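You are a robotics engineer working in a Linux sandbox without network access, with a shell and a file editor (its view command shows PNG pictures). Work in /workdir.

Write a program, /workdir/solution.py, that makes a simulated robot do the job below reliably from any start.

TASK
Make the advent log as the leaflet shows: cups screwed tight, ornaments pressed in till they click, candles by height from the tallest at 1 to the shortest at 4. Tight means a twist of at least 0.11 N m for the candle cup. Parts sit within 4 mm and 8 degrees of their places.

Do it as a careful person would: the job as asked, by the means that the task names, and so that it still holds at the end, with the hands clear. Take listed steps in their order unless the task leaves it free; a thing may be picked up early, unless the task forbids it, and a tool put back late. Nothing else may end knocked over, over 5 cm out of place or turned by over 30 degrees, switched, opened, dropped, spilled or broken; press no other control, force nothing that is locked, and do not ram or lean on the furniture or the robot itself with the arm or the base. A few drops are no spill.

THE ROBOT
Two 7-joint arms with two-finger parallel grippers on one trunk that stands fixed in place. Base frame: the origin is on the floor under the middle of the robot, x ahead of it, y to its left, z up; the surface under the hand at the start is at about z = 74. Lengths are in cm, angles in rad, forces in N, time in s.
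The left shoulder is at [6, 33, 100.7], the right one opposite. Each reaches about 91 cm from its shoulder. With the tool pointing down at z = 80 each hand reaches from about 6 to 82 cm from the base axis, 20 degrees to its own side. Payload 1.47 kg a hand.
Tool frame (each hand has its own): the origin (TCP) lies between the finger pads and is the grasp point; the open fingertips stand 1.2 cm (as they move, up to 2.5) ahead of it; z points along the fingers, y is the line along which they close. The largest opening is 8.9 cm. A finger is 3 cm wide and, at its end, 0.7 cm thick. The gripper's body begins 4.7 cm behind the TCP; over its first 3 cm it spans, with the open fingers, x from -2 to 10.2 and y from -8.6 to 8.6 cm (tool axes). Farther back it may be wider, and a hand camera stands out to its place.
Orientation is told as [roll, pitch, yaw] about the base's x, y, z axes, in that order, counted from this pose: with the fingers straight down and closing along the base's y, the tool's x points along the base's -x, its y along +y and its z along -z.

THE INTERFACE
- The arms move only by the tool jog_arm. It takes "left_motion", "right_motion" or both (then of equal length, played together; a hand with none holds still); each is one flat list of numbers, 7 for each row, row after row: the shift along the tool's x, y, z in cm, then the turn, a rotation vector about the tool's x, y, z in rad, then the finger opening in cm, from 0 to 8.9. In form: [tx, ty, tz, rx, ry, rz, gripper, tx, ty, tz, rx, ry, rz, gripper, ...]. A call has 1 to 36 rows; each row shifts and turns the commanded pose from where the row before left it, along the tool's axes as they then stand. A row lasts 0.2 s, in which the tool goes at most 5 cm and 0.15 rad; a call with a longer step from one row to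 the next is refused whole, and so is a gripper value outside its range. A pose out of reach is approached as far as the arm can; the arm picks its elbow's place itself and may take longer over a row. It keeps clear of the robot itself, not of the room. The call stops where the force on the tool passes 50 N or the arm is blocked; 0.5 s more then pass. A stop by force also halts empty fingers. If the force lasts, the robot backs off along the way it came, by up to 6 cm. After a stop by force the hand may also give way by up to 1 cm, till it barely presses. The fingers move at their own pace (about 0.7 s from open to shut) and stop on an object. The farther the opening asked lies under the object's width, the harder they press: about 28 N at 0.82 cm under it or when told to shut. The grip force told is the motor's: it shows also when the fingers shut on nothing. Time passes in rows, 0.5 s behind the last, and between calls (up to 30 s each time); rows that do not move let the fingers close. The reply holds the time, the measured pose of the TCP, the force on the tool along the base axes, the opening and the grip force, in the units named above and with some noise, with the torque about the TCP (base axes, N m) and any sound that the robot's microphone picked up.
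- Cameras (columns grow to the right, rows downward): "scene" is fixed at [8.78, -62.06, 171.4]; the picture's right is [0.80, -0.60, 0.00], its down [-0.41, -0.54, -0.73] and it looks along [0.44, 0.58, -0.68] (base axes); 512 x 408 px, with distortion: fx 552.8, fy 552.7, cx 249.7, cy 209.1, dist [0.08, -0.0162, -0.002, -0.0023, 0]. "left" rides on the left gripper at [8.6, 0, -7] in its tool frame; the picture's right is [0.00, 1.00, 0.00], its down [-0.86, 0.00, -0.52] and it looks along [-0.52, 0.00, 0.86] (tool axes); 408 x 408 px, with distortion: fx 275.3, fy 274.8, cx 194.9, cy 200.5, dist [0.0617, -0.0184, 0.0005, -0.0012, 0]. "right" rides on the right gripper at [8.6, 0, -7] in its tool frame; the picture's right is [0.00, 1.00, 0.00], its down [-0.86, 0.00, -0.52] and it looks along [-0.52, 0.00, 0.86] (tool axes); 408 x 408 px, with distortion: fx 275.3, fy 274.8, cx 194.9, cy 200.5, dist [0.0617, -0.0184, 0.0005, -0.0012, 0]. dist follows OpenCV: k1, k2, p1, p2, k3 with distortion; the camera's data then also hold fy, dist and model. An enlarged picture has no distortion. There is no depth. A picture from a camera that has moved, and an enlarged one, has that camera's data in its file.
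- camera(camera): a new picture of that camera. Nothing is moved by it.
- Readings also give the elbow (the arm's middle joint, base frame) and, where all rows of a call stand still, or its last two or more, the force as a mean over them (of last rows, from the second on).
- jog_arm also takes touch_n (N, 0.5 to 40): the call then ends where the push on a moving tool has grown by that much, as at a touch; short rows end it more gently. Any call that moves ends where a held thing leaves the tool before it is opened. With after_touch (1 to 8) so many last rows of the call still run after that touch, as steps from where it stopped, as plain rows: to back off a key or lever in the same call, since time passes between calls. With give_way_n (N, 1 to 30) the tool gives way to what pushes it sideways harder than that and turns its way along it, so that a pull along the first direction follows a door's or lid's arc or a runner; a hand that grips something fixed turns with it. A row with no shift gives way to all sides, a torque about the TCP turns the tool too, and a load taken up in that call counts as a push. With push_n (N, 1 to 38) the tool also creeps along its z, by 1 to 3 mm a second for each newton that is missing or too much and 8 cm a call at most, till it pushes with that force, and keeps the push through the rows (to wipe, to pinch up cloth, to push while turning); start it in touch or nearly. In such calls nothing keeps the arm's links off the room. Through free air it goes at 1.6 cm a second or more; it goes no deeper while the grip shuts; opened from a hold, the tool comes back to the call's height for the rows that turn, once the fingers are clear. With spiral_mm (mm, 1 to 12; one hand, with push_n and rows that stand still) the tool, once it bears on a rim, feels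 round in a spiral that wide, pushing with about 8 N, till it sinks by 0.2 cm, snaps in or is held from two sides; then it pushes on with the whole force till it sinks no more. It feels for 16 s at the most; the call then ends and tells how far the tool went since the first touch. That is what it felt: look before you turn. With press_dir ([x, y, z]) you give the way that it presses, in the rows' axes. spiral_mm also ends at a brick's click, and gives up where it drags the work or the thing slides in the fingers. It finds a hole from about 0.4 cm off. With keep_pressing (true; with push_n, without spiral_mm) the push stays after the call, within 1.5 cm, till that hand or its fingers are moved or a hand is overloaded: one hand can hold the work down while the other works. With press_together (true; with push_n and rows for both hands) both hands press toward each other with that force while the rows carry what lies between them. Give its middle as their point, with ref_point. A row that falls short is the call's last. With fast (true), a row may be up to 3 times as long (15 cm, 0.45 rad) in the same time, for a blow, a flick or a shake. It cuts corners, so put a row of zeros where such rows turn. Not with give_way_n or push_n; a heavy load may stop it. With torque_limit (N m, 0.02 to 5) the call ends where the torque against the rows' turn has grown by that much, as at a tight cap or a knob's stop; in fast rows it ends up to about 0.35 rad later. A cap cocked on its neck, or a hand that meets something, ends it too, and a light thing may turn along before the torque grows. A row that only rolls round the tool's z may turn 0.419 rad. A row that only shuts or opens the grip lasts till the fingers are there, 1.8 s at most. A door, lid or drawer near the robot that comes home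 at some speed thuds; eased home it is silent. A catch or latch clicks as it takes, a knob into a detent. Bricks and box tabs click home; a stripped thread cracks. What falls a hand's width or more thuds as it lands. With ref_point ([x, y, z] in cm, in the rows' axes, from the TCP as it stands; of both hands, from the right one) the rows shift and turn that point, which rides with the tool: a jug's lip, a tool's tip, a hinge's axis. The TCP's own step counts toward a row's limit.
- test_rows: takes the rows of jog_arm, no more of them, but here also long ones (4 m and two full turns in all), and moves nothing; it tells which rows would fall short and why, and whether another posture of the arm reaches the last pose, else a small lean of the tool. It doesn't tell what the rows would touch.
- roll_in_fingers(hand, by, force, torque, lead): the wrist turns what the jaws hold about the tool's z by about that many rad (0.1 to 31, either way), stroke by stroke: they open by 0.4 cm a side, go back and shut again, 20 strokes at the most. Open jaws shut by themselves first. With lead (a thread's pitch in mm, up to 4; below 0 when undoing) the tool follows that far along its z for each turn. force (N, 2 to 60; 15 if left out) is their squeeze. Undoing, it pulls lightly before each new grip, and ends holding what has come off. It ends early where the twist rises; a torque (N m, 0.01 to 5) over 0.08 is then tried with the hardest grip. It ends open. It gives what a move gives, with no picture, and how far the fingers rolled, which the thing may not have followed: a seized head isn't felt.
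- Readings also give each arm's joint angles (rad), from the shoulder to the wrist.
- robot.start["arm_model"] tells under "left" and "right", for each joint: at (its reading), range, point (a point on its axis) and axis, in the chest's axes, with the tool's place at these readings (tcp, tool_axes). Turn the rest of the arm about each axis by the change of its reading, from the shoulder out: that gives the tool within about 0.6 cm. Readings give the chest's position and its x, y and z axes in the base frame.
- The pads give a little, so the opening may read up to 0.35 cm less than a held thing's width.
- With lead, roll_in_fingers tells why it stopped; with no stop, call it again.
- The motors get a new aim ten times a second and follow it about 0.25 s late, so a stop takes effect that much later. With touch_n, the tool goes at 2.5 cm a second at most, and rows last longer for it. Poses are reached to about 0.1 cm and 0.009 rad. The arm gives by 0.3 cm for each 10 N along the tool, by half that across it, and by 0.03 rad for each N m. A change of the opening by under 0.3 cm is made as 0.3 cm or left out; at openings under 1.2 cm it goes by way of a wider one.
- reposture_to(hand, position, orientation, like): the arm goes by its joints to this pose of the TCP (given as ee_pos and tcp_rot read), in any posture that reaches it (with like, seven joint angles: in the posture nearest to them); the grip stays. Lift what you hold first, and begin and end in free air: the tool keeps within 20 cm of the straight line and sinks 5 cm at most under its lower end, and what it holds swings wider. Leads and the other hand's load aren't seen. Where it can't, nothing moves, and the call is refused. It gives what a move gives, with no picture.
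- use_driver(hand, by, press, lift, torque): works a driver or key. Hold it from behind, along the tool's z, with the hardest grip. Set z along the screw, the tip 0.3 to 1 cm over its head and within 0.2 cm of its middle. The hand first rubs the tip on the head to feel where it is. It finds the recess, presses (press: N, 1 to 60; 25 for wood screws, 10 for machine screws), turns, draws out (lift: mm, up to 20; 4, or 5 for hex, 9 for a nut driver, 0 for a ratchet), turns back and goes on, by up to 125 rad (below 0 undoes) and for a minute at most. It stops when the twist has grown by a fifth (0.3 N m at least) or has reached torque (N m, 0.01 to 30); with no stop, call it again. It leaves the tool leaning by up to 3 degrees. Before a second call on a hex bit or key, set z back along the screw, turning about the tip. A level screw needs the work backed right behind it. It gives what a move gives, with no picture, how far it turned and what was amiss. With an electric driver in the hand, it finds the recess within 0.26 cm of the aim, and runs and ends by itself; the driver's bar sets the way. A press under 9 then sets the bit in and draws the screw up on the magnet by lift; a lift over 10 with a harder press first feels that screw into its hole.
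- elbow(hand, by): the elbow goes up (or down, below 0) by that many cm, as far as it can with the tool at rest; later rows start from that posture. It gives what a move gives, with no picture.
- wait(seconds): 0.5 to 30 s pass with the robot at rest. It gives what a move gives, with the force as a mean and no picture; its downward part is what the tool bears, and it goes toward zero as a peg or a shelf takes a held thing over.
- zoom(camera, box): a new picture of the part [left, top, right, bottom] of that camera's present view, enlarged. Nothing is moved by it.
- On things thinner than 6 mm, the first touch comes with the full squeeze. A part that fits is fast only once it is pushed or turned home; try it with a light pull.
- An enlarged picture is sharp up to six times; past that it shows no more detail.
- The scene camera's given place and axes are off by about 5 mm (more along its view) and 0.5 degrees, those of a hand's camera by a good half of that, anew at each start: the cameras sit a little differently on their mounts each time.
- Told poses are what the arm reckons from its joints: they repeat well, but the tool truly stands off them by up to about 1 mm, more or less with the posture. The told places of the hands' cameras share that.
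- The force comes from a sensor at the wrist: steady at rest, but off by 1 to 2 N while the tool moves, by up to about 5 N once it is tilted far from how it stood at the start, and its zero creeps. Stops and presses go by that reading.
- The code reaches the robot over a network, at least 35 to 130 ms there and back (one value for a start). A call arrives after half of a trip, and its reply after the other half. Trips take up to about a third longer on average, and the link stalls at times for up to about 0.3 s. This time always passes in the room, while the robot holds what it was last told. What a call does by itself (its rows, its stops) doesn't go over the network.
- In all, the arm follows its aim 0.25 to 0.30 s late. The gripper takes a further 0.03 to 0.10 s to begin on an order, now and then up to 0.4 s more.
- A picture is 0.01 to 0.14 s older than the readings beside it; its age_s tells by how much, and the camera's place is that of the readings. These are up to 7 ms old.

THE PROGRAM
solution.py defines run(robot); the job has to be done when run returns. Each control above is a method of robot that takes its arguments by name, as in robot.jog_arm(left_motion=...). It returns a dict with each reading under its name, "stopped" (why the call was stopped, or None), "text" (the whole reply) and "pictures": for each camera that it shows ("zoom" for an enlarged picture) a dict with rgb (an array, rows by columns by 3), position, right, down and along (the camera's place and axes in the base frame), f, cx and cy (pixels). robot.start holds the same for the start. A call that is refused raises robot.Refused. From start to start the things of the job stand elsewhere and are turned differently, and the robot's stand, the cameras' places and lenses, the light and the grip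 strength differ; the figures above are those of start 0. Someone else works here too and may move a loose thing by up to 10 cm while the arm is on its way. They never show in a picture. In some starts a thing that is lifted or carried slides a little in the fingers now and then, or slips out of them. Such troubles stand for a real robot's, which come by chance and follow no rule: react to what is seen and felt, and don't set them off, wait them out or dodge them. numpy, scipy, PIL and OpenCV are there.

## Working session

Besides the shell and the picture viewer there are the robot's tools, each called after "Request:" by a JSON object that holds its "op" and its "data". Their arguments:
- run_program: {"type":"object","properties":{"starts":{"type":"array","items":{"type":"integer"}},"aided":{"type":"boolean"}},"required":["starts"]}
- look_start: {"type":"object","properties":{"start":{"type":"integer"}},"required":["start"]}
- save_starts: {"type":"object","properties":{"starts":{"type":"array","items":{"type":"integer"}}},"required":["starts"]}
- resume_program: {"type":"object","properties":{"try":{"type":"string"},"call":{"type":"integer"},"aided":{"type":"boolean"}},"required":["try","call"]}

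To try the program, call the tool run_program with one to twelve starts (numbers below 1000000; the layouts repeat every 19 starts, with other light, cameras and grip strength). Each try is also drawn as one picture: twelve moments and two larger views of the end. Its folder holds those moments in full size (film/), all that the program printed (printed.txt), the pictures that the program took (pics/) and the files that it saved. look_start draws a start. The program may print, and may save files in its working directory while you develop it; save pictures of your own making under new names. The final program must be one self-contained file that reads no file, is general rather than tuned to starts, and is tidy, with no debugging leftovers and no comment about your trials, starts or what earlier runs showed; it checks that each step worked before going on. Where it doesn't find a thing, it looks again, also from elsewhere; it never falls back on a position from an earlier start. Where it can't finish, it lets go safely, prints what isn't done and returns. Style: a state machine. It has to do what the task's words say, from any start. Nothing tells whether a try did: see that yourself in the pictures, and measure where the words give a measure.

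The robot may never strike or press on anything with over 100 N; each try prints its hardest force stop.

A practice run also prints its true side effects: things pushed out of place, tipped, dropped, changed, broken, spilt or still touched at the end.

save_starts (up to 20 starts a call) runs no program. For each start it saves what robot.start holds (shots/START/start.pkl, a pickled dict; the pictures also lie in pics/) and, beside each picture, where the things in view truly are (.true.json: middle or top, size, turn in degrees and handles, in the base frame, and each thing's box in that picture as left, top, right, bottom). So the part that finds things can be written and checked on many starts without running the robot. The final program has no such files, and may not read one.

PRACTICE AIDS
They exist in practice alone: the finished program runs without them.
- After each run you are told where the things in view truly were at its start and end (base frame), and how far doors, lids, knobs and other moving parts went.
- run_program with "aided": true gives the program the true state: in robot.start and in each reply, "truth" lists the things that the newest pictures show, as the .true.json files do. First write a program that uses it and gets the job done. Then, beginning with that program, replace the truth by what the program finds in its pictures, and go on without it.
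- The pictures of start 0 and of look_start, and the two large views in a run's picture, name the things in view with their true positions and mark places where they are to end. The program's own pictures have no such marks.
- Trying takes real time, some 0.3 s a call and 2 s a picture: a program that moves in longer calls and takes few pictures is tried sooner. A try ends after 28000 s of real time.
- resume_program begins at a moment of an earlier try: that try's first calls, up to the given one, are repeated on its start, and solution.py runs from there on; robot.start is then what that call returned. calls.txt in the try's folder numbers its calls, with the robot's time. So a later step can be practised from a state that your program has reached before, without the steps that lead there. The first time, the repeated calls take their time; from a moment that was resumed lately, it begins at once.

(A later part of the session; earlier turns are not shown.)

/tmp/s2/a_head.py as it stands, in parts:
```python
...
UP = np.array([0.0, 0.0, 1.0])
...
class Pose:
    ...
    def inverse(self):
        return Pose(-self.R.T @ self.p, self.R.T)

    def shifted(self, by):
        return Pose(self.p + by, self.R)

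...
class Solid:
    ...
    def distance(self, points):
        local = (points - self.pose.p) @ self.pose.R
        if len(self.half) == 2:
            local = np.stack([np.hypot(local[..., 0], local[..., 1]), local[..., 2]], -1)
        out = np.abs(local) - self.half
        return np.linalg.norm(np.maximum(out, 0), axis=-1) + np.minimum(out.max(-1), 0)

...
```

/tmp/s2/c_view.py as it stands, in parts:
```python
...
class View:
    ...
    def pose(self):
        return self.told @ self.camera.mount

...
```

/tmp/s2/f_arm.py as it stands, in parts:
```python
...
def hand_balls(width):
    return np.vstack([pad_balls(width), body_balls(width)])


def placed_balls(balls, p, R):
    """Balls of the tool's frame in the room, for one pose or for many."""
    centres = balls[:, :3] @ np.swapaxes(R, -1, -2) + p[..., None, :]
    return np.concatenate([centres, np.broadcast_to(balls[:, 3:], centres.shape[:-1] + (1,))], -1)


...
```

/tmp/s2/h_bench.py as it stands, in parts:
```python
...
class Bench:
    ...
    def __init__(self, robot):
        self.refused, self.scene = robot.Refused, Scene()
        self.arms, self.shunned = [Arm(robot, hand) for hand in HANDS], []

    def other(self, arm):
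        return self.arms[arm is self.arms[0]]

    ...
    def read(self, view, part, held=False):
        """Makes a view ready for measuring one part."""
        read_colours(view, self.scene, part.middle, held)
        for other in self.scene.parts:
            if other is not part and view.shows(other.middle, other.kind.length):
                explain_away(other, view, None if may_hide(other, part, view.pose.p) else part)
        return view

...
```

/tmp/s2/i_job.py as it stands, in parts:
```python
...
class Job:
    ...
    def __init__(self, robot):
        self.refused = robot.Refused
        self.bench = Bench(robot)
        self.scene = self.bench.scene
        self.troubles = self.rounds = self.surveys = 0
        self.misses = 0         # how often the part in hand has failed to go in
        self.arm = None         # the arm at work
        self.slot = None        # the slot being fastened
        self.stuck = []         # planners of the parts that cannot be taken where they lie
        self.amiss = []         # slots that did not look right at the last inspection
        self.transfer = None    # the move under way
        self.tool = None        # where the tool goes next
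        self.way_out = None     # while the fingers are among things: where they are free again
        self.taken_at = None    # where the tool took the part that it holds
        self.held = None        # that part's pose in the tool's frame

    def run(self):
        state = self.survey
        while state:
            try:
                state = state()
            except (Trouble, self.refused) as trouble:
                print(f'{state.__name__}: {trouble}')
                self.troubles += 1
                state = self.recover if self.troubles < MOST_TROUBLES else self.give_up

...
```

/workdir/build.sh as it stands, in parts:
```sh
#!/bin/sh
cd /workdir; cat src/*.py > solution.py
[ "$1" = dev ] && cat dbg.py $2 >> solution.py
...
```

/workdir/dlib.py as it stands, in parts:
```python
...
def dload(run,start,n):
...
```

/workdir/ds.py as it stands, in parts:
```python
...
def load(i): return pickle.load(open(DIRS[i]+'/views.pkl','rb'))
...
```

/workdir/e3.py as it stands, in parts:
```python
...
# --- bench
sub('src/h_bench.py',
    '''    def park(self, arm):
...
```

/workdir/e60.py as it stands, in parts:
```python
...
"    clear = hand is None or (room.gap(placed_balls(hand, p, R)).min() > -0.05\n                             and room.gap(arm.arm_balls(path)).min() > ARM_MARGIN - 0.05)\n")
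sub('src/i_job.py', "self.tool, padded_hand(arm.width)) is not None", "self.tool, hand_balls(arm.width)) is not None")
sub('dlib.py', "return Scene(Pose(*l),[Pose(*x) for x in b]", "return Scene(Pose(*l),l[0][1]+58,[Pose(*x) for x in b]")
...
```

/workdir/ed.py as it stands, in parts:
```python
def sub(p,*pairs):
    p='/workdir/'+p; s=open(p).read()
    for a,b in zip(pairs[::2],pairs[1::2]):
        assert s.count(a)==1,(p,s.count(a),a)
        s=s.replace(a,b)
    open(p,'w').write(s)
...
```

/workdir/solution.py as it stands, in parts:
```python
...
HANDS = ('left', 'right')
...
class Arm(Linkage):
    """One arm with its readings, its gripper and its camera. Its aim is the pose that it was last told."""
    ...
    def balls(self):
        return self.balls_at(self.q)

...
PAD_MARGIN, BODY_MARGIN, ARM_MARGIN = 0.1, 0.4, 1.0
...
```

```bash
cd /workdir && awk '/PLAN star/{f=1} f' runs/023_start282/dbg.txt | grep -v '^      #' | grep -v '^    [a-z]' | grep -v '^  log' | cut -c1-190 | head -70; python3 t49.py 21,23 2>&1 | tail -30
```

```text
  PLAN star [ 45. -13.  75.] 94 right -> SLOT [59.8 -6.9 77.9] lean 63 w 0.55 hold [2.21 0.   4.74] cost 11.7 = 5.7 2.8 2.9
APPROACH t=1357 cpu=104
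  confirm d49 star moved [ 0.  0. -0.] c [ 47.71 -14.36  74.78] err [ 0.01 -0.06  0.08] tilt 93.7 true 93 [13.07 13.9 ]
GRASP t=1365 cpu=104
CARRY t=1372 cpu=104
  REFUSED reposture_to right [ 0.6   0.33  0.    2.24 -2.2   0.68 -0.52] it found no way there; nothing moved
ALIGN t=1378 cpu=104
  inhand d50 star foot moved [ 0.14  0.01 -0.1 ] axis [-0.89  0.24] yaw 1.0 c [59.82 -6.86 85.72] err [ 0.02 -0.06  0.02] tilt 0.9 true 1 [18.08 20.4 ]
LOWER t=1385 cpu=105
ALIGN t=1451 cpu=105
  inhand d51 star foot moved [-0.18  0.02 -0.01] axis [1.79 0.29] yaw 1.8 c [59.8  -6.96 85.73] err [-0.    0.04 -0.07] tilt 1.8 true 3 [16.08 20.57]
LOWER t=1458 cpu=106
ALIGN t=1524 cpu=106
  inhand d52 star foot moved [-0.03  0.05 -0.01] axis [ 0.49 -0.59] yaw 1.6 c [59.95 -6.98 85.73] err [-0.05  0.02 -0.07] tilt 0.8 true 1 [14.57 18.98]
LOWER t=1532 cpu=108
  !! lower Trouble('the star does not go down')
RECOVER t=1598 cpu=108
  REFUSED reposture_to right [ 0.51 -0.09  0.    2.48 -0.85  0.54  1.61] it found no way there; nothing moved
SURVEY t=1615 cpu=108
CHOOSE t=1653 cpu=114
  examine d53 star c [ 47.63 -14.17  74.69] err [ 0.03  0.03 -0.01] tilt 92.6 true 93 [23.26 24.51]
  PLAN star [ 45. -13.  75.] 93 right -> SLOT [59.8 -6.9 77.9] lean 83 w 4.87 hold [2.19 0.   8.68] cost 13.3 = 6.5 2.2 4.1
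APPROACH t=1668 cpu=116
  confirm d54 star moved [ 0.02 -0.02 -0.02] c [ 47.64 -14.2   74.69] err [ 0.04  0.   -0.01] tilt 92.2 true 93 [11.35 12.61]
GRASP t=1674 cpu=116
CARRY t=1681 cpu=116
  REFUSED reposture_to right [ 0.68  0.08  0.    2.35 -2.25  0.93  2.61] it found no way there; nothing moved
ALIGN t=1690 cpu=116
  inhand d55 star foot moved [-0.01  0.09 -0.12] axis [-0.32 -0.49] yaw -0.2 c [59.76 -6.87 85.57] err [ 0.06  0.03 -0.03] tilt 0.6 true 1 [19.77 23.87]
LOWER t=1698 cpu=117
RELEASE t=1702 cpu=117
  confirm d56 star moved [ 0.09  0.03 -0.  ] c [59.91 -6.93 82.94] err [ 0.11 -0.03 -0.06] tilt 0.0 true 0 [11.42 12.44]
CHOOSE t=1706 cpu=117
PRESS t=1706 cpu=117
  confirm d57 star moved [-0.18  0.11 -0.  ] c [59.73 -6.82 82.94] err [-0.07  0.08 -0.06] tilt 0.0 true 0 [4.72 4.85]
CHOOSE t=1723 cpu=118
  PLAN shortest candle [61. 22. 77.] 0 left -> SLOT [55.1 -2.2 79.7] lean 0 w 1.97 hold [0.  0.  4.5] cost 1.5 = 0.9 0.0 0.6
APPROACH t=1723 cpu=119
  confirm d58 shortest candle moved [ 0.11 -0.03  0.  ] c [61.34 21.69 76.9 ] err [0.14 0.09 0.  ] tilt 0.0 true 0 [5.63 5.63]
GRASP t=1734 cpu=120
CARRY t=1741 cpu=120
ALIGN t=1745 cpu=120
  inhand d59 shortest candle foot moved [-0.    0.03  0.06] axis [-0.88 -0.61] yaw -0.0 c [55.09 -2.17 85.54] err [0.09 0.03 0.04] tilt 1.1 true 0 [14.46 17.92]
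LOWER t=1764 cpu=121
RELEASE t=1782 cpu=121
  confirm d60 shortest candle moved [-0.   -0.04  0.  ] c [55.18 -2.21 82.2 ] err [ 0.08 -0.01  0.  ] tilt 0.0 true 0 [5.94 5.98]
CHOOSE t=1785 cpu=121
  PLAN short candle [69. 26. 78.] 0 left -> SLOT [ 55.  -11.5  79.7] lean 14 w 1.97 hold [0.36 0.   5.85] cost 1.7 = 1.2 0.1 0.4
APPROACH t=1785 cpu=123
  confirm d61 short candle moved [-0.02  0.09  0.  ] c [68.86 26.27 78.15] err [0.06 0.17 0.05] tilt 0.0 true 0 [5.54 5.63]
GRASP t=1792 cpu=123
CARRY t=1798 cpu=123
ALIGN t=1802 cpu=123
  inhand d62 short candle foot moved [-0.07  0.1   0.  ] axis [-0.26 -1.24] yaw 0.0 c [ 54.92 -11.51  86.7 ] err [0.02 0.09 0.  ] tilt 1.3 true 0 [23.61 27.55]
LOWER t=1811 cpu=124
RELEASE t=1824 cpu=124
  confirm d63 short candle moved [ 0.05 -0.15  0.  ] c [ 55.15 -11.54  83.45] err [ 0.05  0.06 -0.05] tilt 0.0 true 0 [5.88 5.92]
CHOOSE t=1827 cpu=124
  PLAN tall candle [66. 14. 79.] 0 left -> SLOT [ 64.5 -11.5  79.7] lean 14 w 1.97 hold [0.36 0.   8.35] cost 1.7 = 1.2 0.1 0.4
APPROACH t=1827 cpu=126
  confirm d64 tall candle moved [-0.05 -0.01  0.  ] c [66.27 14.47 79.4 ] err [-0.03  0.07  0.  ] tilt 0.0 true 0 [6.23 6.29]
GRASP t=1836 cpu=126
CARRY t=1842 cpu=126
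ALIGN t=1846 cpu=127
  inhand d65 tall candle foot moved [-0.02  0.13  0.06] axis [ 0.31 -0.65] yaw -0.1 c [ 64.42 -11.5   88.01] err [ 0.02 -0.    0.01] tilt 0.7 true 0 [24.92 30.78]
LOWER t=1854 cpu=127
RELEASE t=1876 cpu=127
  confirm d66 tall candle moved [-0.   -0.02  0.  ] c [ 64.44 -11.55  84.7 ] err [-0.06  0.05  0.  ] tilt 0.0 true 0 [5.51 5.67]
CHOOSE t=1879 cpu=128
  PLAN tallest candle [68. 20. 81.] 0 left -> SLOT [64.5 -2.1 79.7] lean 14 w 1.97 hold [ 0.36  0.   10.85] cost 1.4 = 1.2 0.1 0.1
cup 96
-0.16/0  -0.09/-2  -0.09/-0  -0.07/1  -0.07/-0  -0.06/-2  -0.06/-2  -0.06/0  -0.06/1  -0.05/-1  -0.05/0  -0.05/1  -0.05/1  -0.04/1  -0.04/-5  -0.04/0  -0.03/-1  -0.03/-1  -0.03/-1  -0.03/-0  -0.03/-0  -0.03/-0  -0.03/0  -0.03/0  -0.03/1  -0.03/-0  -0.03/0  -0.02/-2  -0.02/-1  -0.02/0  -0.02/-1  -0.02/-1  -0.01/-3  -0.01/-1  -0.01/-1  -0.01/-1  -0.01/-0  -0.01/0  -0.01/0  -0.01/-1  0.00/-1  0.00/-1  0.00/-1  0.00/0  0.00/0  0.00/0  0.01/-1  0.01/-1  0.01/-1  0.01/-0  0.01/1  0.01/-2  0.01/-0  0.01/-0  0.01/-0  0.01/0  0.01/0  0.01/1  0.01/1  0.02/-1  0.02/0  0.02/-1  0.02/-0  0.02/0  0.03/-1  0.03/-0  0.03/-0  0.03/0  0.03/0  0.03/1  0.03/1  0.03/1  0.04/-2  0.04/0  0.04/5  0.04/-0  0.04/-0  0.04/0  0.04/0  0.04/1  0.04/4  0.05/0  0.05/12  0.05/-1  0.05/-1  0.06/9  0.06/12  0.07/-0  0.08/8  0.08/8  0.09/-1  0.09/0  0.10/8  0.10/10  0.12/9(278 373)  0.19/13(240 398)
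cone 58
-0.13/-0  -0.11/-0  -0.09/-0  -0.09/1  -0.09/1  -0.08/0  -0.08/0  -0.07/-0  -0.07/-0  -0.06/0  -0.06/0  -0.06/0  -0.06/0  -0.05/-0  -0.05/0  -0.05/0  -0.05/0  -0.04/0  -0.04/0  -0.04/0  -0.04/1  -0.04/8  -0.04/0  -0.03/-0  -0.03/-0  -0.03/-0  -0.03/-0  -0.03/-0  -0.03/0  -0.03/0  -0.02/0  -0.02/0  -0.01/-0  -0.01/-0  -0.01/-0  -0.01/0  -0.01/0  -0.01/0  -0.00/-0  -0.00/-0  -0.00/0  0.00/-0  0.01/-0  0.01/0  0.01/0  0.01/0  0.02/-0  0.02/0  0.03/0  0.03/0  0.03/0  0.04/0  0.04/0  0.05/0  0.05/0  0.06/-0  0.06/0  0.19/9(233 730)
toadstool 48
[[-0.06 -0.02  0.03  0.06  0.16]
 [ 3.6   5.47  8.2  11.1  11.9 ]
 [ 0.02  0.25  0.34  0.51  0.57]]
star 24
-0.16/0  -0.12/0  -0.10/-0  -0.09/-0  -0.07/0  -0.06/0  -0.05/-1  -0.05/0  -0.05/-0  -0.04/-0  -0.04/-0  -0.04/0  -0.04/0  -0.03/0  -0.02/-0  -0.01/0  -0.00/-0  0.00/0  0.00/0  0.00/0  0.01/-0  0.02/-1  0.04/1  0.06/-0
candle 96
[[-0.07  0.    0.07  0.13  0.19]
 [-0.2   1.05  8.5  12.9  14.8 ]
 [-0.05  0.06  0.72  1.27  1.38]]
```

```bash
cd /workdir && ls runs/023_start282/film | paste -s; cat > t59.py <<'E'
from dlib import *
d=pickle.load(open('runs/023_start282/d050.pkl','rb')); k,poses,V,sc,T=dload(23,282,50)
tool=Pose(*d['tools'][1]); print(tool.p,tool.axis)
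ims=[]
for v in V:
    im=np.ascontiguousarray(v.rgb[...,::-1]); ims.append(cv2.resize(im,(460,460)))
cv2.imwrite('/tmp/m.png',np.hstack(ims))
goal=tool.shifted(UP*(82.7-tool.p[2]))
B=hand_balls(0.59); P=placed_balls(B,goal.p,goal.R)
for p in sc.parts:
    g=np.min([s.distance(P[:,:3]) for s in p.solids],0)-P[:,3]
    if g.min()<2: print(p.kind.name,p.pose.p.round(1),g.min().round(2),B[g.argmin()], 'top in tool frame',goal.inverse()(p.pose(UP*p.kind.length)).round(2))
E
python3 t59.py
```

```text
00_0s.png	01_62s.png	02_112s.png	03_182s.png	04_281s.png	05_442s.png	06_694s.png	07_857s.png	08_1065s.png	09_1317s.png	10_1618s.png	11_1967s.png
[57.58 -6.89 85.07] [ 0.891 -0.006 -0.454]
cup [ 55.  -11.6  78.5] 1.95 [ 0.    -2.115 -3.151  1.1  ] top in tool frame [ 2.4  -4.72 -1.6 ]
cup [55.1 -2.2 78.5] 1.92 [ 0.     2.115 -3.151  1.1  ] top in tool frame [ 2.38  4.68 -1.61]
cone [52.1 -7.1 77.4] 0.79 [ 0.   0.  -6.8  2.1] top in tool frame [ 2.35 -0.2  -4.99]
```

View /tmp/m.png

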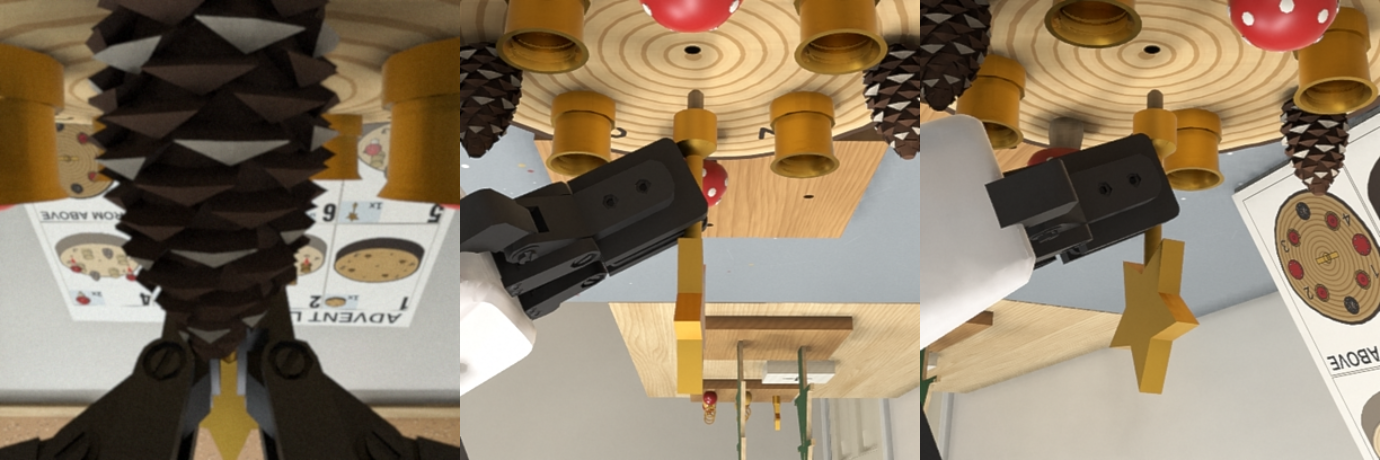

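```bash
cd /workdir && cat > e62.py <<'E'
from ed import *
sub('src/h_bench.py',
"""        self.arms, self.shunned = [Arm(robot, hand) for hand in HANDS], []
""",
"""        self.arms, self.shunned = [Arm(robot, hand) for hand in HANDS], []
        _, y, _, radius = self.arms[0].balls.T
        self.scene.wall = max(self.scene.wall, (y + radius).max() + ARM_MARGIN)
""")
sub('src/i_job.py',
"        self.refused = robot.Refused\n", "        self.failures = (Trouble, robot.Refused, ValueError, cv2.error)\n",
"            except (Trouble, self.refused) as trouble:\n                print(f'{state.__name__}", "            except self.failures as trouble:\n                print(f'{state.__name__}",
"        except (Trouble, self.refused) as trouble:\n            print(f'give_up", "        except self.failures as trouble:\n            print(f'give_up")
sub('dbg.py',"(Trouble, self.refused)","Trouble")
E
python3 e62.py; cat build.sh; ./build.sh; wc solution.py; awk 'length>120' solution.py | wc -l; cat > unused.py <<'E'
import ast,re,collections
src=open('solution.py').read(); tree=ast.parse(src)
words=collections.Counter(re.findall(r'[A-Za-z_]\w*',re.sub(r'"""[\s\S]*?"""|#.*','',src)))
for n in ast.walk(tree):
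    names=[]
    if isinstance(n,(ast.FunctionDef,ast.ClassDef)): names=[n.name]
    if isinstance(n,ast.Name) and isinstance(n.ctx,ast.Store): names=[n.id]
    if isinstance(n,ast.Attribute) and isinstance(n.ctx,ast.Store): names=[n.attr]
    if isinstance(n,ast.alias): names=[n.asname or n.name]
    for x in names:
        if words[x]<2: print('once',x,getattr(n,'lineno',0))
for f in ast.walk(tree):
    if isinstance(f,ast.FunctionDef):
        loads={n.id for n in ast.walk(f) if isinstance(n,ast.Name) and isinstance(n.ctx,ast.Load)}
        st={n.id for n in ast.walk(f) if isinstance(n,ast.Name) and isinstance(n.ctx,ast.Store)}|{a.arg for a in f.args.args}
        u=st-loads-{'_','self'}
        if u: print('unused in',f.name,u)
E
python3 unused.py; grep -n -i -E "\b(trial|start [0-9]|run [0-9]|layout|debug|earlier|todo|truth)\b" solution.py; grep -n "print(" solution.py; grep -n "#" solution.py | cut -c1-140
```

```text
#!/bin/sh
cd /workdir; cat src/*.py > solution.py
[ "$1" = dev ] && cat dbg.py $2 >> solution.py
python3 -m py_compile solution.py && wc -l solution.py
2255 solution.py
  2255  13250 108550 solution.py
0
once __matmul__ 85
once __call__ 88
1919:                print(f'{state.__name__}: {trouble}')
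2165:                print(f'recover: {trouble}')
2182:            print(f'give_up: {trouble}')
2187:        print('Not done: ' + ', '.join(left) if left else 'The advent log is made.')
29:# The log's own frame lies in its top face; x points to the hole between the numbers 1 and 2.
45:# ---------------------------------------------------------------- geometry
146:# ---------------------------------------------------------------- the parts
153:    pieces: list        # (colour, corners of a convex piece)
154:    solids: list        # what the hand has to keep clear of
155:    body: float         # height of the middle of what shows its colour
156:    lying: float        # tilt at which it rests on its side
157:    loose: float = 1.0  # how deep its peg goes into the log before it has to be pressed
233:# ---------------------------------------------------------------- pictures
338:# ---------------------------------------------------------------- finding the log, the boards and the leaflet
556:    wall: float = 50.0      # how far to the left there is room
630:# ---------------------------------------------------------------- finding the parts
973:# ---------------------------------------------------------------- the robot's body
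1219:# ---------------------------------------------------------------- room to move
1392:# ---------------------------------------------------------------- ways to hold a part
1404:    depths: tuple           # how far the fingertips may reach past it
1405:    spins: tuple = None     # from which sides, in degrees; None for all
1508:# ---------------------------------------------------------------- choosing the next move
1514:    depth: float = 0.0      # how far it has then sunk into a hole or a cup, or over a stud
1516:    lean: float = np.pi     # how far the hand may lean from the part's axis
1707:# ---------------------------------------------------------------- the two arms at the table
1718:# Whatever stands on the table keeps within these.
1886:# ---------------------------------------------------------------- the job
1902:        self.misses = 0         # how often the part in hand has failed to go in
1903:        self.arm = None         # the arm at work
1904:        self.slot = None        # the slot being fastened
1905:        self.stuck = []         # planners of the parts that cannot be taken where they lie
1906:        self.amiss = []         # slots that did not look right at the last inspection
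1907:        self.transfer = None    # the move under way
1908:        self.tool = None        # where the tool goes next
1909:        self.way_out = None     # while the fingers are among things: where they are free again
1910:        self.taken_at = None    # where the tool took the part that it holds
1911:        self.held = None        # that part's pose in the tool's frame
1923:    # ---- finding out what to do
1974:    # ---- moving a part
2070:    # ---- fastening
2139:    # ---- the end, and what to do when a step fails
2190:    # ---- what several states do alike
```

```bash
cd /workdir && rm -rf src_024_backup && cp -r src src_024_backup && cp solution.py final_024.py
```

```text
(no output)
```

Request:
{"op": "run_program", "data": {"starts": [300,301,302,303,304,305,306,307,308,309,310,311]}}

```text
start 300: the program ran to its end; ended at 1129 s after 823 calls; force stops 0; side effects: none; picture: runs/024_start300/film.png
truly, at the start (base frame, cm): log slice middle [61.2, -1.2, 76.6], turned -98.0 degrees; tallest candle middle [67.3, 22.0, 80.6], turned 90.0 degrees; tall candle middle [67.3, 16.0, 79.4], turned 90.0 degrees; short candle middle [72.3, 32.3, 77.7], turned -72.0 degrees; shortest candle middle [60.8, 22.0, 76.9], turned 90.0 degrees; candle cup middle [57.7, 30.9, 77.0], turned -120.0 degrees; candle cup middle [51.7, 18.2, 77.0], turned 110.0 degrees; candle cup middle [69.7, -18.8, 77.0], turned 166.0 degrees; candle cup middle [74.2, -32.2, 75.4], turned -90.0 degrees; frosted cone middle [53.8, -19.9, 77.2], turned -89.0 degrees; frosted cone middle [61.9, -37.0, 75.4], turned -13.0 degrees; wooden toadstool middle [60.3, -19.8, 76.8], turned -89.0 degrees; wooden toadstool middle [53.9, -31.9, 76.8], turned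 -89.0 degrees; star pick middle [73.4, -21.2, 74.7], turned -16.0 degrees; pick board middle [60.4, -25.8, 74.8], turned -89.0 degrees; candle board middle [60.8, 22.0, 74.8], turned -90.0 degrees
truly, at the end (base frame, cm): log slice middle [61.1, -1.3, 76.6], turned -98.0 degrees; tallest candle middle [66.5, 2.7, 86.0], turned 69.0 degrees; tall candle middle [65.1, -6.7, 84.7], turned 71.0 degrees; short candle middle [55.8, -5.3, 83.5], turned -108.0 degrees; shortest candle middle [57.2, 4.0, 82.2], turned 77.0 degrees; candle cup middle [55.8, -5.3, 79.9], turned -146.0 degrees; candle cup middle [57.2, 4.0, 79.9], turned 105.0 degrees; candle cup middle [65.1, -6.6, 79.9], turned -171.0 degrees; candle cup middle [66.5, 2.7, 79.9], turned -21.0 degrees; frosted cone middle [53.4, -0.2, 80.2], turned -69.0 degrees; frosted cone middle [68.9, -2.4, 80.2], turned 170.0 degrees; wooden toadstool middle [60.0, -9.0, 79.8], turned -80.0 degrees; wooden toadstool middle [62.2, 6.4, 79.8], turned -56.0 degrees; star pick middle [61.1, -1.3, 82.9], turned -99.0 degrees; pick board middle [60.4, -25.8, 74.8], turned -89.0 degrees; candle board middle [60.7, 22.0, 74.8], turned -90.0 degrees
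The advent log is made.

start 301: the program ran to its end; ended at 1342 s after 957 calls; force stops 0; side effects: none; picture: runs/024_start301/film.png
truly, at the start (base frame, cm): log slice middle [59.8, -7.0, 76.6], turned -90.0 degrees; tallest candle middle [67.6, 20.3, 80.6], turned 78.0 degrees; tall candle middle [66.3, 14.4, 79.4], turned 78.0 degrees; short candle middle [68.8, 26.1, 78.1], turned 78.0 degrees; shortest candle middle [61.2, 21.6, 76.9], turned 78.0 degrees; candle cup middle [56.9, 24.9, 77.0], turned 39.0 degrees; candle cup middle [53.5, 10.6, 75.4], turned 175.0 degrees; candle cup middle [69.1, -20.1, 75.9], turned 131.0 degrees; candle cup middle [66.9, -34.8, 77.0], turned 89.0 degrees; frosted cone middle [47.5, -29.7, 75.5], turned 147.0 degrees; frosted cone middle [60.8, -37.0, 77.2], turned -90.0 degrees; wooden toadstool middle [60.8, -25.0, 76.8], turned -90.0 degrees; wooden toadstool middle [54.3, -37.0, 76.8], turned -90.0 degrees; star pick middle [51.4, -20.0, 74.7], turned -67.0 degrees; pick board middle [60.8, -31.0, 74.8], turned -90.0 degrees; candle board middle [61.2, 21.6, 74.8], turned -102.0 degrees
truly, at the end (base frame, cm): log slice middle [59.7, -7.1, 76.6], turned -90.0 degrees; tallest candle middle [64.4, -2.4, 86.0], turned 45.0 degrees; tall candle middle [64.4, -11.8, 84.7], turned 53.0 degrees; short candle middle [55.0, -11.8, 83.5], turned 44.0 degrees; shortest candle middle [55.0, -2.4, 82.2], turned 52.0 degrees; candle cup middle [55.1, -2.4, 79.9], turned 23.0 degrees; candle cup middle [64.4, -11.8, 79.9], turned -126.0 degrees; candle cup middle [55.0, -11.8, 79.9], turned 106.0 degrees; candle cup middle [64.5, -2.4, 79.9], turned 124.0 degrees; frosted cone middle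 [51.9, -7.0, 80.2], turned 125.0 degrees; frosted cone middle [67.5, -7.1, 80.2], turned -58.0 degrees; wooden toadstool middle [59.7, -14.9, 79.8], turned -80.0 degrees; wooden toadstool middle [59.8, 0.7, 79.8], turned -111.0 degrees; star pick middle [59.7, -7.1, 82.9], turned 90.0 degrees; pick board middle [60.8, -31.0, 74.8], turned -90.0 degrees; candle board middle [61.2, 21.6, 74.8], turned -102.0 degrees
carry: the right arm was stopped on its way or lost its load
The advent log is made.

start 302: the program ran to its end; ended at 1614 s after 1090 calls; force stops 0; side effects: none; picture: runs/024_start302/film.png
truly, at the start (base frame, cm): log slice middle [68.7, 3.2, 76.6], turned -89.0 degrees; tallest candle middle [73.5, 27.7, 80.6], turned 93.0 degrees; tall candle middle [73.8, 21.7, 79.4], turned 93.0 degrees; short candle middle [73.2, 33.7, 78.1], turned 93.0 degrees; shortest candle middle [67.0, 27.3, 76.9], turned 93.0 degrees; candle cup middle [61.6, 34.3, 77.0], turned -61.0 degrees; candle cup middle [61.3, 23.2, 77.0], turned 173.0 degrees; candle cup middle [80.3, -16.5, 75.4], turned -77.0 degrees; candle cup middle [68.0, -22.1, 77.0], turned 100.0 degrees; frosted cone middle [51.0, -13.2, 75.4], turned 176.0 degrees; frosted cone middle [65.8, -27.0, 77.2], turned -90.0 degrees; wooden toadstool middle [51.8, -17.6, 76.3], turned 151.0 degrees; wooden toadstool middle [61.0, -32.4, 75.7], turned -18.0 degrees; star pick middle [72.3, -21.0, 79.9], turned -90.0 degrees
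truly, at the end (base frame, cm): log slice middle [68.7, 3.4, 76.6], turned -88.0 degrees; tallest candle middle [73.2, 8.3, 86.0], turned 75.0 degrees; tall candle middle [73.6, -1.1, 84.7], turned 61.0 degrees; short candle middle [64.2, -1.4, 83.5], turned 60.0 degrees; shortest candle middle [63.8, 8.0, 82.2], turned 76.0 degrees; candle cup middle [73.2, 8.3, 79.9], turned -48.0 degrees; candle cup middle [63.8, 7.9, 79.9], turned 174.0 degrees; candle cup middle [73.6, -1.1, 79.9], turned -77.0 degrees; candle cup middle [64.2, -1.4, 79.9], turned 115.0 degrees; frosted cone middle [60.9, 3.1, 80.2], turned -73.0 degrees; frosted cone middle [76.5, 3.7, 80.2], turned -124.0 degrees; wooden toadstool middle [69.0, -4.4, 79.8], turned -41.0 degrees; wooden toadstool middle [68.4, 11.2, 79.8], turned 119.0 degrees; star pick middle [68.7, 3.4, 82.9], turned -88.0 degrees; candle board middle [67.0, 27.3, 74.8], turned -87.0 degrees; pick board middle [65.8, -21.0, 74.8], turned -90.0 degrees
The advent log is made.

start 303: the program ran to its end; ended at 1616 s after 1210 calls; force stops 0; side effects: none; picture: runs/024_start303/film.png
truly, at the start (base frame, cm): log slice middle [57.0, 0.3, 76.6], turned -89.0 degrees; tallest candle middle [68.4, 24.5, 80.6], turned 100.0 degrees; tall candle middle [69.5, 18.6, 79.4], turned 100.0 degrees; short candle middle [67.3, 30.5, 78.1], turned 100.0 degrees; shortest candle middle [62.0, 23.4, 76.9], turned 100.0 degrees; candle cup middle [54.2, 29.7, 77.0], turned -138.0 degrees; candle cup middle [56.7, 16.3, 77.0], turned 100.0 degrees; candle cup middle [62.9, -26.5, 77.0], turned 52.0 degrees; candle cup middle [68.6, -39.0, 75.4], turned 5.0 degrees; frosted cone middle [54.3, -20.0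, 77.2], turned -90.0 degrees; frosted cone middle [72.4, -10.3, 75.4], turned 122.0 degrees; wooden toadstool middle [60.8, -20.0, 76.8], turned -90.0 degrees; wooden toadstool middle [74.0, -25.0, 76.3], turned 26.0 degrees; star pick middle [67.3, -26.0, 79.9], turned -90.0 degrees; candle board middle [62.0, 23.4, 74.8], turned -80.0 degrees; two-hook tree half middle [65.3, -79.9, 85.0], turned -90.0 degrees
truly, at the end (base frame, cm): log slice middle [56.9, 0.4, 76.6], turned -90.0 degrees; tallest candle middle [61.6, 5.1, 86.0], turned 75.0 degrees; tall candle middle [61.7, -4.3, 84.7], turned 76.0 degrees; short candle middle [52.3, -4.3, 83.5], turned 66.0 degrees; shortest candle middle [52.2, 5.0, 82.2], turned 75.0 degrees; candle cup middle [52.2, 5.1, 79.9], turned -157.0 degrees; candle cup middle [61.6, 5.1, 79.9], turned 101.0 degrees; candle cup middle [52.3, -4.3, 79.9], turned 85.0 degrees; candle cup middle [61.7, -4.3, 79.9], turned -7.0 degrees; frosted cone middle [64.7, 0.4, 80.2], turned -78.0 degrees; frosted cone middle [49.1, 0.3, 80.2], turned 149.0 degrees; wooden toadstool middle [57.0, -7.4, 79.8], turned -81.0 degrees; wooden toadstool middle [56.9, 8.2, 79.8], turned 125.0 degrees; star pick middle [56.9, 0.4, 82.9], turned -90.0 degrees; pick board middle [60.8, -26.0, 74.8], turned -90.0 degrees; candle board middle [62.0, 23.4, 74.8], turned -80.0 degrees
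screw: cup 2 does not get tight
The advent log is made.

start 304: the program ran to its end; ended at 1236 s after 812 calls; force stops 0; side effects: none; picture: runs/024_start304/film.png
truly, at the start (base frame, cm): log slice middle [66.1, 6.5, 76.6], turned -88.0 degrees; tallest candle middle [71.6, 31.5, 80.6], turned 86.0 degrees; tall candle middle [71.2, 25.6, 79.4], turned 86.0 degrees; short candle middle [76.9, 33.9, 77.7], turned -1.0 degrees; shortest candle middle [65.1, 32.0, 76.9], turned 86.0 degrees; candle cup middle [57.9, 41.0, 77.0], turned 76.0 degrees; candle cup middle [58.6, 24.2, 77.0], turned -83.0 degrees; candle cup middle [72.7, -10.5, 77.0], turned 92.0 degrees; candle cup middle [76.2, -24.9, 77.0], turned -107.0 degrees; frosted cone middle [59.7, -11.0, 77.2], turned -88.0 degrees; frosted cone middle [66.6, -22.7, 77.2], turned -88.0 degrees; wooden toadstool middle [66.2, -10.7, 76.8], turned -88.0 degrees; wooden toadstool middle [60.2, -23.0, 76.8], turned -88.0 degrees; star pick middle [72.9, -16.5, 79.9], turned -88.0 degrees; candle board middle [65.1, 32.0, 74.8], turned -94.0 degrees; pick board middle [66.4, -16.7, 74.8], turned -88.0 degrees
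truly, at the end (base frame, cm): log slice middle [66.0, 6.6, 76.6], turned -88.0 degrees; tallest candle middle [70.5, 11.5, 86.0], turned 67.0 degrees; tall candle middle [70.9, 2.1, 84.7], turned 65.0 degrees; short candle middle [61.5, 1.7, 83.5], turned -28.0 degrees; shortest candle middle [61.1, 11.1, 82.2], turned 72.0 degrees; candle cup middle [70.5, 11.5, 79.9], turned 54.0 degrees; candle cup middle [61.5, 1.7, 79.9], turned -94.0 degrees; candle cup middle [61.1, 11.1, 79.9], turned 130.0 degrees; candle cup middle [70.9, 2.1, 79.9], turned -81.0 degrees; frosted cone middle [58.2, 6.3, 80.2], turned -84.0 degrees; frosted cone middle [73.8, 6.9, 80.2], turned -125.0 degrees; wooden toadstool middle [66.3, -1.2, 79.8], turned -85.0 degrees; wooden toadstool middle [65.7, 14.4, 79.8], turned -27.0 degrees; star pick middle [66.0, 6.6, 82.9], turned -88.0 degrees; candle board middle [65.1, 32.0, 74.8], turned -94.0 degrees
grasp: the fingers did not get to their place
The advent log is made.

start 305: the program ran to its end; ended at 1243 s after 833 calls; force stops 0; side effects: none; picture: runs/024_start305/film.png
truly, at the start (base frame, cm): log slice middle [59.8, -7.0, 76.6], turned -90.0 degrees; tallest candle middle [69.2, 16.5, 80.6], turned 74.0 degrees; tall candle middle [67.5, 10.8, 79.4], turned 74.0 degrees; short candle middle [70.9, 22.3, 78.1], turned 74.0 degrees; shortest candle middle [63.0, 18.4, 76.9], turned 74.0 degrees; candle cup middle [61.8, 23.4, 77.0], turned -88.0 degrees; candle cup middle [47.9, 13.6, 75.4], turned -107.0 degrees; candle cup middle [71.1, -24.2, 75.4], turned -100.0 degrees; candle cup middle [68.6, -37.6, 77.0], turned 124.0 degrees; frosted cone middle [52.5, -20.2, 75.5], turned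 -41.0 degrees; frosted cone middle [59.0, -38.1, 77.2], turned -83.0 degrees; wooden toadstool middle [57.5, -26.2, 76.8], turned -83.0 degrees; wooden toadstool middle [52.5, -38.9, 76.8], turned -83.0 degrees; star pick middle [64.7, -31.4, 79.9], turned -83.0 degrees; pick board middle [58.3, -32.2, 74.8], turned -83.0 degrees; candle board middle [63.0, 18.4, 74.8], turned -106.0 degrees
truly, at the end (base frame, cm): log slice middle [59.7, -7.1, 76.6], turned -90.0 degrees; tallest candle middle [64.4, -2.4, 86.0], turned 54.0 degrees; tall candle middle [64.3, -11.8, 84.7], turned 61.0 degrees; short candle middle [55.0, -11.8, 83.5], turned 40.0 degrees; shortest candle middle [55.0, -2.4, 82.2], turned 54.0 degrees; candle cup middle [55.0, -2.4, 79.9], turned -100.0 degrees; candle cup middle [64.4, -2.4, 79.9], turned 131.0 degrees; candle cup middle [64.4, -11.8, 79.9], turned -130.0 degrees; candle cup middle [55.0, -11.8, 79.9], turned 159.0 degrees; frosted cone middle [51.9, -7.1, 80.2], turned -179.0 degrees; frosted cone middle [67.5, -7.1, 80.2], turned -44.0 degrees; wooden toadstool middle [59.7, 0.7, 79.8], turned -62.0 degrees; wooden toadstool middle [59.6, -14.9, 79.8], turned -47.0 degrees; star pick middle [59.7, -7.1, 82.9], turned -90.0 degrees; pick board middle [58.2, -32.2, 74.8], turned -83.0 degrees; candle board middle [63.0, 18.4, 74.8], turned -106.0 degrees
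The advent log is made.

start 306: the program ran to its end; ended at 1134 s after 751 calls; force stops 0; side effects: none; picture: runs/024_start306/film.png
truly, at the start (base frame, cm): log slice middle [62.4, 9.0, 76.6], turned -92.0 degrees; tallest candle middle [69.1, 33.0, 80.6], turned 72.0 degrees; tall candle middle [67.3, 27.3, 79.4], turned 72.0 degrees; short candle middle [70.9, 38.7, 78.1], turned 72.0 degrees; shortest candle middle [62.9, 34.9, 76.9], turned 72.0 degrees; candle cup middle [56.6, 38.7, 77.0], turned -42.0 degrees; candle cup middle [55.3, 28.5, 77.0], turned -120.0 degrees; candle cup middle [68.1, -7.0, 77.0], turned 151.0 degrees; candle cup middle [74.6, -24.5, 75.4], turned 76.0 degrees; frosted cone middle [52.8, -11.1, 77.2], turned -83.0 degrees; frosted cone middle [59.3, -25.8, 77.2], turned 111.0 degrees; wooden toadstool middle [59.2, -10.3, 76.8], turned -83.0 degrees; wooden toadstool middle [46.0, -23.4, 75.8], turned -178.0 degrees; star pick middle [66.4, -15.4, 79.9], turned -83.0 degrees; candle board middle [62.9, 34.9, 74.8], turned -108.0 degrees; pick board middle [60.0, -16.2, 74.8], turned -83.0 degrees
truly, at the end (base frame, cm): log slice middle [62.4, 8.9, 76.6], turned -91.0 degrees; tallest candle middle [67.2, 13.5, 86.0], turned 56.0 degrees; tall candle middle [66.9, 4.1, 84.7], turned 45.0 degrees; short candle middle [57.5, 4.3, 83.5], turned 42.0 degrees; shortest candle middle [57.8, 13.7, 82.2], turned 47.0 degrees; candle cup middle [66.9, 4.1, 79.9], turned -71.0 degrees; candle cup middle [67.2, 13.5, 79.9], turned -122.0 degrees; candle cup middle [57.5, 4.3, 79.9], turned 173.0 degrees; candle cup middle [57.8, 13.7, 79.9], turned 31.0 degrees; frosted cone middle [54.6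, 9.1, 80.2], turned -77.0 degrees; frosted cone middle [70.1, 8.7, 80.2], turned 60.0 degrees; wooden toadstool middle [62.5, 16.7, 79.8], turned -66.0 degrees; wooden toadstool middle [62.2, 1.1, 79.8], turned -175.0 degrees; star pick middle [62.4, 8.9, 82.9], turned -92.0 degrees; candle board middle [62.9, 34.9, 74.8], turned -108.0 degrees; pick board middle [60.0, -16.2, 74.8], turned -83.0 degrees
The advent log is made.

start 307: the program ran to its end; ended at 1184 s after 819 calls; force stops 0; side effects: none; picture: runs/024_start307/film.png
truly, at the start (base frame, cm): log slice middle [59.0, -5.8, 76.6], turned -91.0 degrees; tallest candle middle [67.3, 17.0, 80.6], turned 90.0 degrees; tall candle middle [67.3, 11.0, 79.4], turned 90.0 degrees; short candle middle [67.3, 23.0, 78.1], turned 90.0 degrees; shortest candle middle [60.8, 17.0, 76.9], turned 90.0 degrees; candle cup middle [57.1, 30.1, 75.4], turned 18.0 degrees; candle cup middle [51.9, 8.8, 77.0], turned 54.0 degrees; candle cup middle [64.0, -23.7, 77.0], turned 14.0 degrees; candle cup middle [68.3, -43.8, 75.4], turned 176.0 degrees; frosted cone middle [52.4, -26.0, 77.2], turned -84.0 degrees; frosted cone middle [52.5, -43.0, 75.4], turned -155.0 degrees; wooden toadstool middle [58.9, -25.3, 76.8], turned -84.0 degrees; wooden toadstool middle [43.9, -24.7, 76.3], turned -173.0 degrees; star pick middle [65.9, -30.6, 79.9], turned -84.0 degrees; pick board middle [59.5, -31.3, 74.8], turned -84.0 degrees; candle board middle [60.8, 17.0, 74.8], turned -90.0 degrees
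truly, at the end (base frame, cm): log slice middle [58.9, -5.9, 76.6], turned -91.0 degrees; tallest candle middle [63.8, -1.3, 86.0], turned 71.0 degrees; tall candle middle [63.6, -10.7, 84.7], turned 76.0 degrees; short candle middle [54.1, -10.5, 83.5], turned 51.0 degrees; shortest candle middle [54.3, -1.1, 82.2], turned 74.0 degrees; candle cup middle [54.1, -10.5, 79.9], turned 58.0 degrees; candle cup middle [54.3, -1.1, 79.9], turned 50.0 degrees; candle cup middle [63.7, -1.3, 79.9], turned 43.0 degrees; candle cup middle [63.5, -10.7, 79.9], turned 98.0 degrees; frosted cone middle [51.1, -5.7, 80.2], turned -60.0 degrees; frosted cone middle [66.7, -6.0, 80.2], turned 131.0 degrees; wooden toadstool middle [59.1, 1.9, 79.8], turned -63.0 degrees; wooden toadstool middle [58.8, -13.7, 79.8], turned 59.0 degrees; star pick middle [58.9, -5.9, 82.9], turned -91.0 degrees; pick board middle [59.5, -31.3, 74.8], turned -84.0 degrees; candle board middle [60.8, 17.0, 74.8], turned -90.0 degrees
The advent log is made.

start 308: the program ran to its end; ended at 1136 s after 720 calls; force stops 0; side effects: none; picture: runs/024_start308/film.png
truly, at the start (base frame, cm): log slice middle [62.3, 3.2, 76.6], turned -12.0 degrees; tallest candle middle [75.4, 29.9, 80.6], turned 92.0 degrees; tall candle middle [75.6, 23.9, 79.4], turned 92.0 degrees; short candle middle [75.3, 35.9, 78.1], turned 92.0 degrees; shortest candle middle [68.9, 29.7, 76.9], turned 92.0 degrees; candle cup middle [63.9, 33.5, 77.0], turned -23.0 degrees; candle cup middle [60.0, 25.1, 77.0], turned -143.0 degrees; candle cup middle [72.3, -15.0, 77.0], turned 90.0 degrees; candle cup middle [79.5, -28.6, 75.4], turned 84.0 degrees; frosted cone middle [59.3, -15.0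, 77.2], turned -90.0 degrees; frosted cone middle [46.2, -19.6, 75.5], turned -80.0 degrees; wooden toadstool middle [65.8, -15.0, 76.8], turned -90.0 degrees; wooden toadstool middle [55.9, -35.1, 76.1], turned -142.0 degrees; star pick middle [72.3, -21.0, 79.9], turned -90.0 degrees; pick board middle [65.8, -21.0, 74.8], turned -90.0 degrees
truly, at the end (base frame, cm): log slice middle [62.2, 3.2, 76.6], turned -12.0 degrees; tallest candle middle [58.5, 8.7, 86.0], turned 66.0 degrees; tall candle middle [67.8, 6.8, 84.7], turned 77.0 degrees; short candle middle [65.8, -2.4, 83.5], turned 63.0 degrees; shortest candle middle [56.6, -0.5, 82.2], turned 66.0 degrees; candle cup middle [67.7, 6.8, 79.9], turned -32.0 degrees; candle cup middle [56.6, -0.5, 79.9], turned -160.0 degrees; candle cup middle [65.8, -2.4, 79.9], turned 110.0 degrees; candle cup middle [58.5, 8.7, 79.9], turned 156.0 degrees; frosted cone middle [63.8, 10.8, 80.2], turned -58.0 degrees; frosted cone middle [60.6, -4.5, 80.2], turned 111.0 degrees; wooden toadstool middle [54.5, 4.8, 79.8], turned -65.0 degrees; wooden toadstool middle [69.8, 1.6, 79.8], turned 108.0 degrees; star pick middle [62.2, 3.2, 82.9], turned -12.0 degrees; pick board middle [65.8, -21.0, 74.8], turned -90.0 degrees; candle board middle [68.9, 29.7, 74.8], turned -88.0 degrees
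The advent log is made.

start 309: the program ran to its end; ended at 1119 s after 785 calls; force stops 0; side effects: none; picture: runs/024_start309/film.png
truly, at the start (base frame, cm): log slice middle [60.1, -0.8, 76.6], turned -95.0 degrees; tallest candle middle [67.3, 22.0, 80.6], turned 90.0 degrees; tall candle middle [67.3, 16.0, 79.4], turned 90.0 degrees; short candle middle [63.1, 32.1, 77.7], turned -97.0 degrees; shortest candle middle [60.8, 22.0, 76.9], turned 90.0 degrees; candle cup middle [56.2, 27.3, 77.0], turned -80.0 degrees; candle cup middle [56.8, 16.4, 77.0], turned 84.0 degrees; candle cup middle [74.1, -21.3, 75.4], turned 114.0 degrees; candle cup middle [67.3, -32.0, 77.0], turned 90.0 degrees; frosted cone middle [47.2, -21.1, 75.4], turned 149.0 degrees; frosted cone middle [75.1, -34.0, 75.5], turned -81.0 degrees; wooden toadstool middle [60.8, -20.0, 76.8], turned -90.0 degrees; wooden toadstool middle [54.3, -32.0, 76.8], turned -90.0 degrees; star pick middle [67.3, -26.0, 79.9], turned -90.0 degrees; candle board middle [60.8, 22.0, 74.8], turned -90.0 degrees; two-hook tree half middle [65.3, -79.9, 85.0], turned -90.0 degrees
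truly, at the end (base frame, cm): log slice middle [60.0, -0.8, 76.6], turned -95.0 degrees; tallest candle middle [65.1, 3.5, 86.0], turned 73.0 degrees; tall candle middle [64.4, -5.8, 84.7], turned 78.0 degrees; short candle middle [55.0, -5.1, 83.5], turned -136.0 degrees; shortest candle middle [55.7, 4.3, 82.2], turned 67.0 degrees; candle cup middle [65.1, 3.5, 79.9], turned -93.0 degrees; candle cup middle [55.7, 4.3, 79.9], turned 82.0 degrees; candle cup middle [55.0, -5.1, 79.9], turned 131.0 degrees; candle cup middle [64.3, -5.8, 79.9], turned 121.0 degrees; frosted cone middle [67.8, -1.4, 80.2], turned -126.0 degrees; frosted cone middle [52.3, -0.1, 80.2], turned 86.0 degrees; wooden toadstool middle [59.4, -8.5, 79.8], turned -74.0 degrees; wooden toadstool middle [60.7, 7.0, 79.8], turned -50.0 degrees; star pick middle [60.0, -0.8, 82.9], turned -94.0 degrees; pick board middle [60.8, -26.0, 74.8], turned -90.0 degrees; candle board middle [60.8, 22.0, 74.8], turned -90.0 degrees
The advent log is made.

start 310: the program ran to its end; ended at 1750 s after 1264 calls; force stops 0; side effects: none; picture: runs/024_start310/film.png
truly, at the start (base frame, cm): log slice middle [64.0, -7.1, 76.6], turned 6.0 degrees; tallest candle middle [70.8, 19.1, 80.6], turned 97.0 degrees; tall candle middle [71.5, 13.1, 79.4], turned 97.0 degrees; short candle middle [77.0, 25.7, 77.7], turned 154.0 degrees; shortest candle middle [64.4, 18.3, 76.9], turned 97.0 degrees; candle cup middle [59.7, 25.9, 77.0], turned -179.0 degrees; candle cup middle [59.8, 13.1, 77.0], turned 146.0 degrees; candle cup middle [77.7, -25.3, 75.4], turned -117.0 degrees; candle cup middle [67.5, -30.8, 77.0], turned 80.0 degrees; frosted cone middle [78.2, -30.0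, 75.5], turned 51.0 degrees; frosted cone middle [83.0, -43.2, 75.5], turned -71.0 degrees; wooden toadstool middle [65.8, -25.0, 76.8], turned -90.0 degrees; wooden toadstool middle [59.3, -37.0, 76.8], turned -90.0 degrees; star pick middle [72.3, -31.0, 79.9], turned -90.0 degrees; pick board middle [65.8, -31.0, 74.8], turned -90.0 degrees; candle board middle [64.4, 18.3, 74.8], turned -83.0 degrees
truly, at the end (base frame, cm): log slice middle [64.0, -7.1, 76.6], turned 6.0 degrees; tallest candle middle [58.8, -2.9, 86.0], turned 81.0 degrees; tall candle middle [68.1, -2.0, 84.7], turned 79.0 degrees; short candle middle [69.1, -11.3, 83.5], turned 153.0 degrees; shortest candle middle [59.8, -12.3, 82.2], turned 63.0 degrees; candle cup middle [59.8, -12.3, 79.9], turned 163.0 degrees; candle cup middle [58.8, -3.0, 79.9], turned 138.0 degrees; candle cup middle [68.1, -2.0, 79.9], turned -89.0 degrees; candle cup middle [69.1, -11.3, 79.9], turned 102.0 degrees; frosted cone middle [64.8, -14.9, 80.2], turned -155.0 degrees; frosted cone middle [63.1, 0.6, 80.2], turned 110.0 degrees; wooden toadstool middle [71.7, -6.3, 79.8], turned -42.0 degrees; wooden toadstool middle [56.2, -8.0, 79.8], turned -55.0 degrees; star pick middle [64.0, -7.1, 82.9], turned -174.0 degrees; pick board middle [65.8, -31.0, 74.8], turned -90.0 degrees; candle board middle [64.3, 18.3, 74.8], turned -83.0 degrees
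nudge: no way to take the cone
nudge: no way to take the cone
carry: the right arm was stopped on its way or lost its load
carry: the right arm was stopped on its way or lost its load
The advent log is made.

start 311: the program ran to its end; ended at 1239 s after 830 calls; force stops 0; side effects: none; picture: runs/024_start311/film.png
truly, at the start (base frame, cm): log slice middle [52.7, 8.2, 76.6], turned 76.0 degrees; tallest candle middle [67.3, 32.0, 80.6], turned 90.0 degrees; tall candle middle [67.3, 26.0, 79.4], turned 90.0 degrees; short candle middle [71.0, 42.1, 77.7], turned -155.0 degrees; shortest candle middle [60.8, 32.0, 76.9], turned 90.0 degrees; candle cup middle [56.9, 44.7, 75.4], turned -15.0 degrees; candle cup middle [54.6, 29.5, 77.0], turned 50.0 degrees; candle cup middle [67.3, -10.0, 77.0], turned 90.0 degrees; candle cup middle [67.3, -22.0, 77.0], turned 90.0 degrees; frosted cone middle [77.8, -21.9, 75.4], turned 51.0 degrees; frosted cone middle [60.8, -22.0, 77.2], turned -90.0 degrees; wooden toadstool middle [60.8, -10.0, 76.8], turned -90.0 degrees; wooden toadstool middle [50.5, -16.3, 76.8], turned 145.0 degrees; star pick middle [67.3, -16.0, 79.9], turned -90.0 degrees; candle board middle [60.8, 32.0, 74.8], turned -90.0 degrees; two-hook tree half middle [65.3, -70.0, 85.0], turned -90.0 degrees
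truly, at the end (base frame, cm): log slice middle [52.7, 8.1, 76.6], turned 76.0 degrees; tallest candle middle [47.0, 4.7, 86.0], turned 57.0 degrees; tall candle middle [49.3, 13.8, 84.7], turned 66.0 degrees; short candle middle [58.4, 11.5, 83.5], turned 172.0 degrees; shortest candle middle [56.1, 2.4, 82.2], turned 60.0 degrees; candle cup middle [49.3, 13.8, 79.9], turned -92.0 degrees; candle cup middle [58.4, 11.5, 79.9], turned 41.0 degrees; candle cup middle [46.9, 4.7, 79.9], turned 124.0 degrees; candle cup middle [56.1, 2.4, 79.9], turned 118.0 degrees; frosted cone middle [45.1, 10.0, 80.2], turned 118.0 degrees; frosted cone middle [60.2, 6.1, 80.2], turned -58.0 degrees; wooden toadstool middle [50.7, 0.5, 79.8], turned -82.0 degrees; wooden toadstool middle [54.6, 15.6, 79.8], turned 171.0 degrees; star pick middle [52.7, 8.1, 82.9], turned -104.0 degrees; candle board middle [60.8, 32.0, 74.8], turned -90.0 degrees; pick board middle [60.8, -16.0, 74.8], turned -90.0 degrees
The advent log is made.
```

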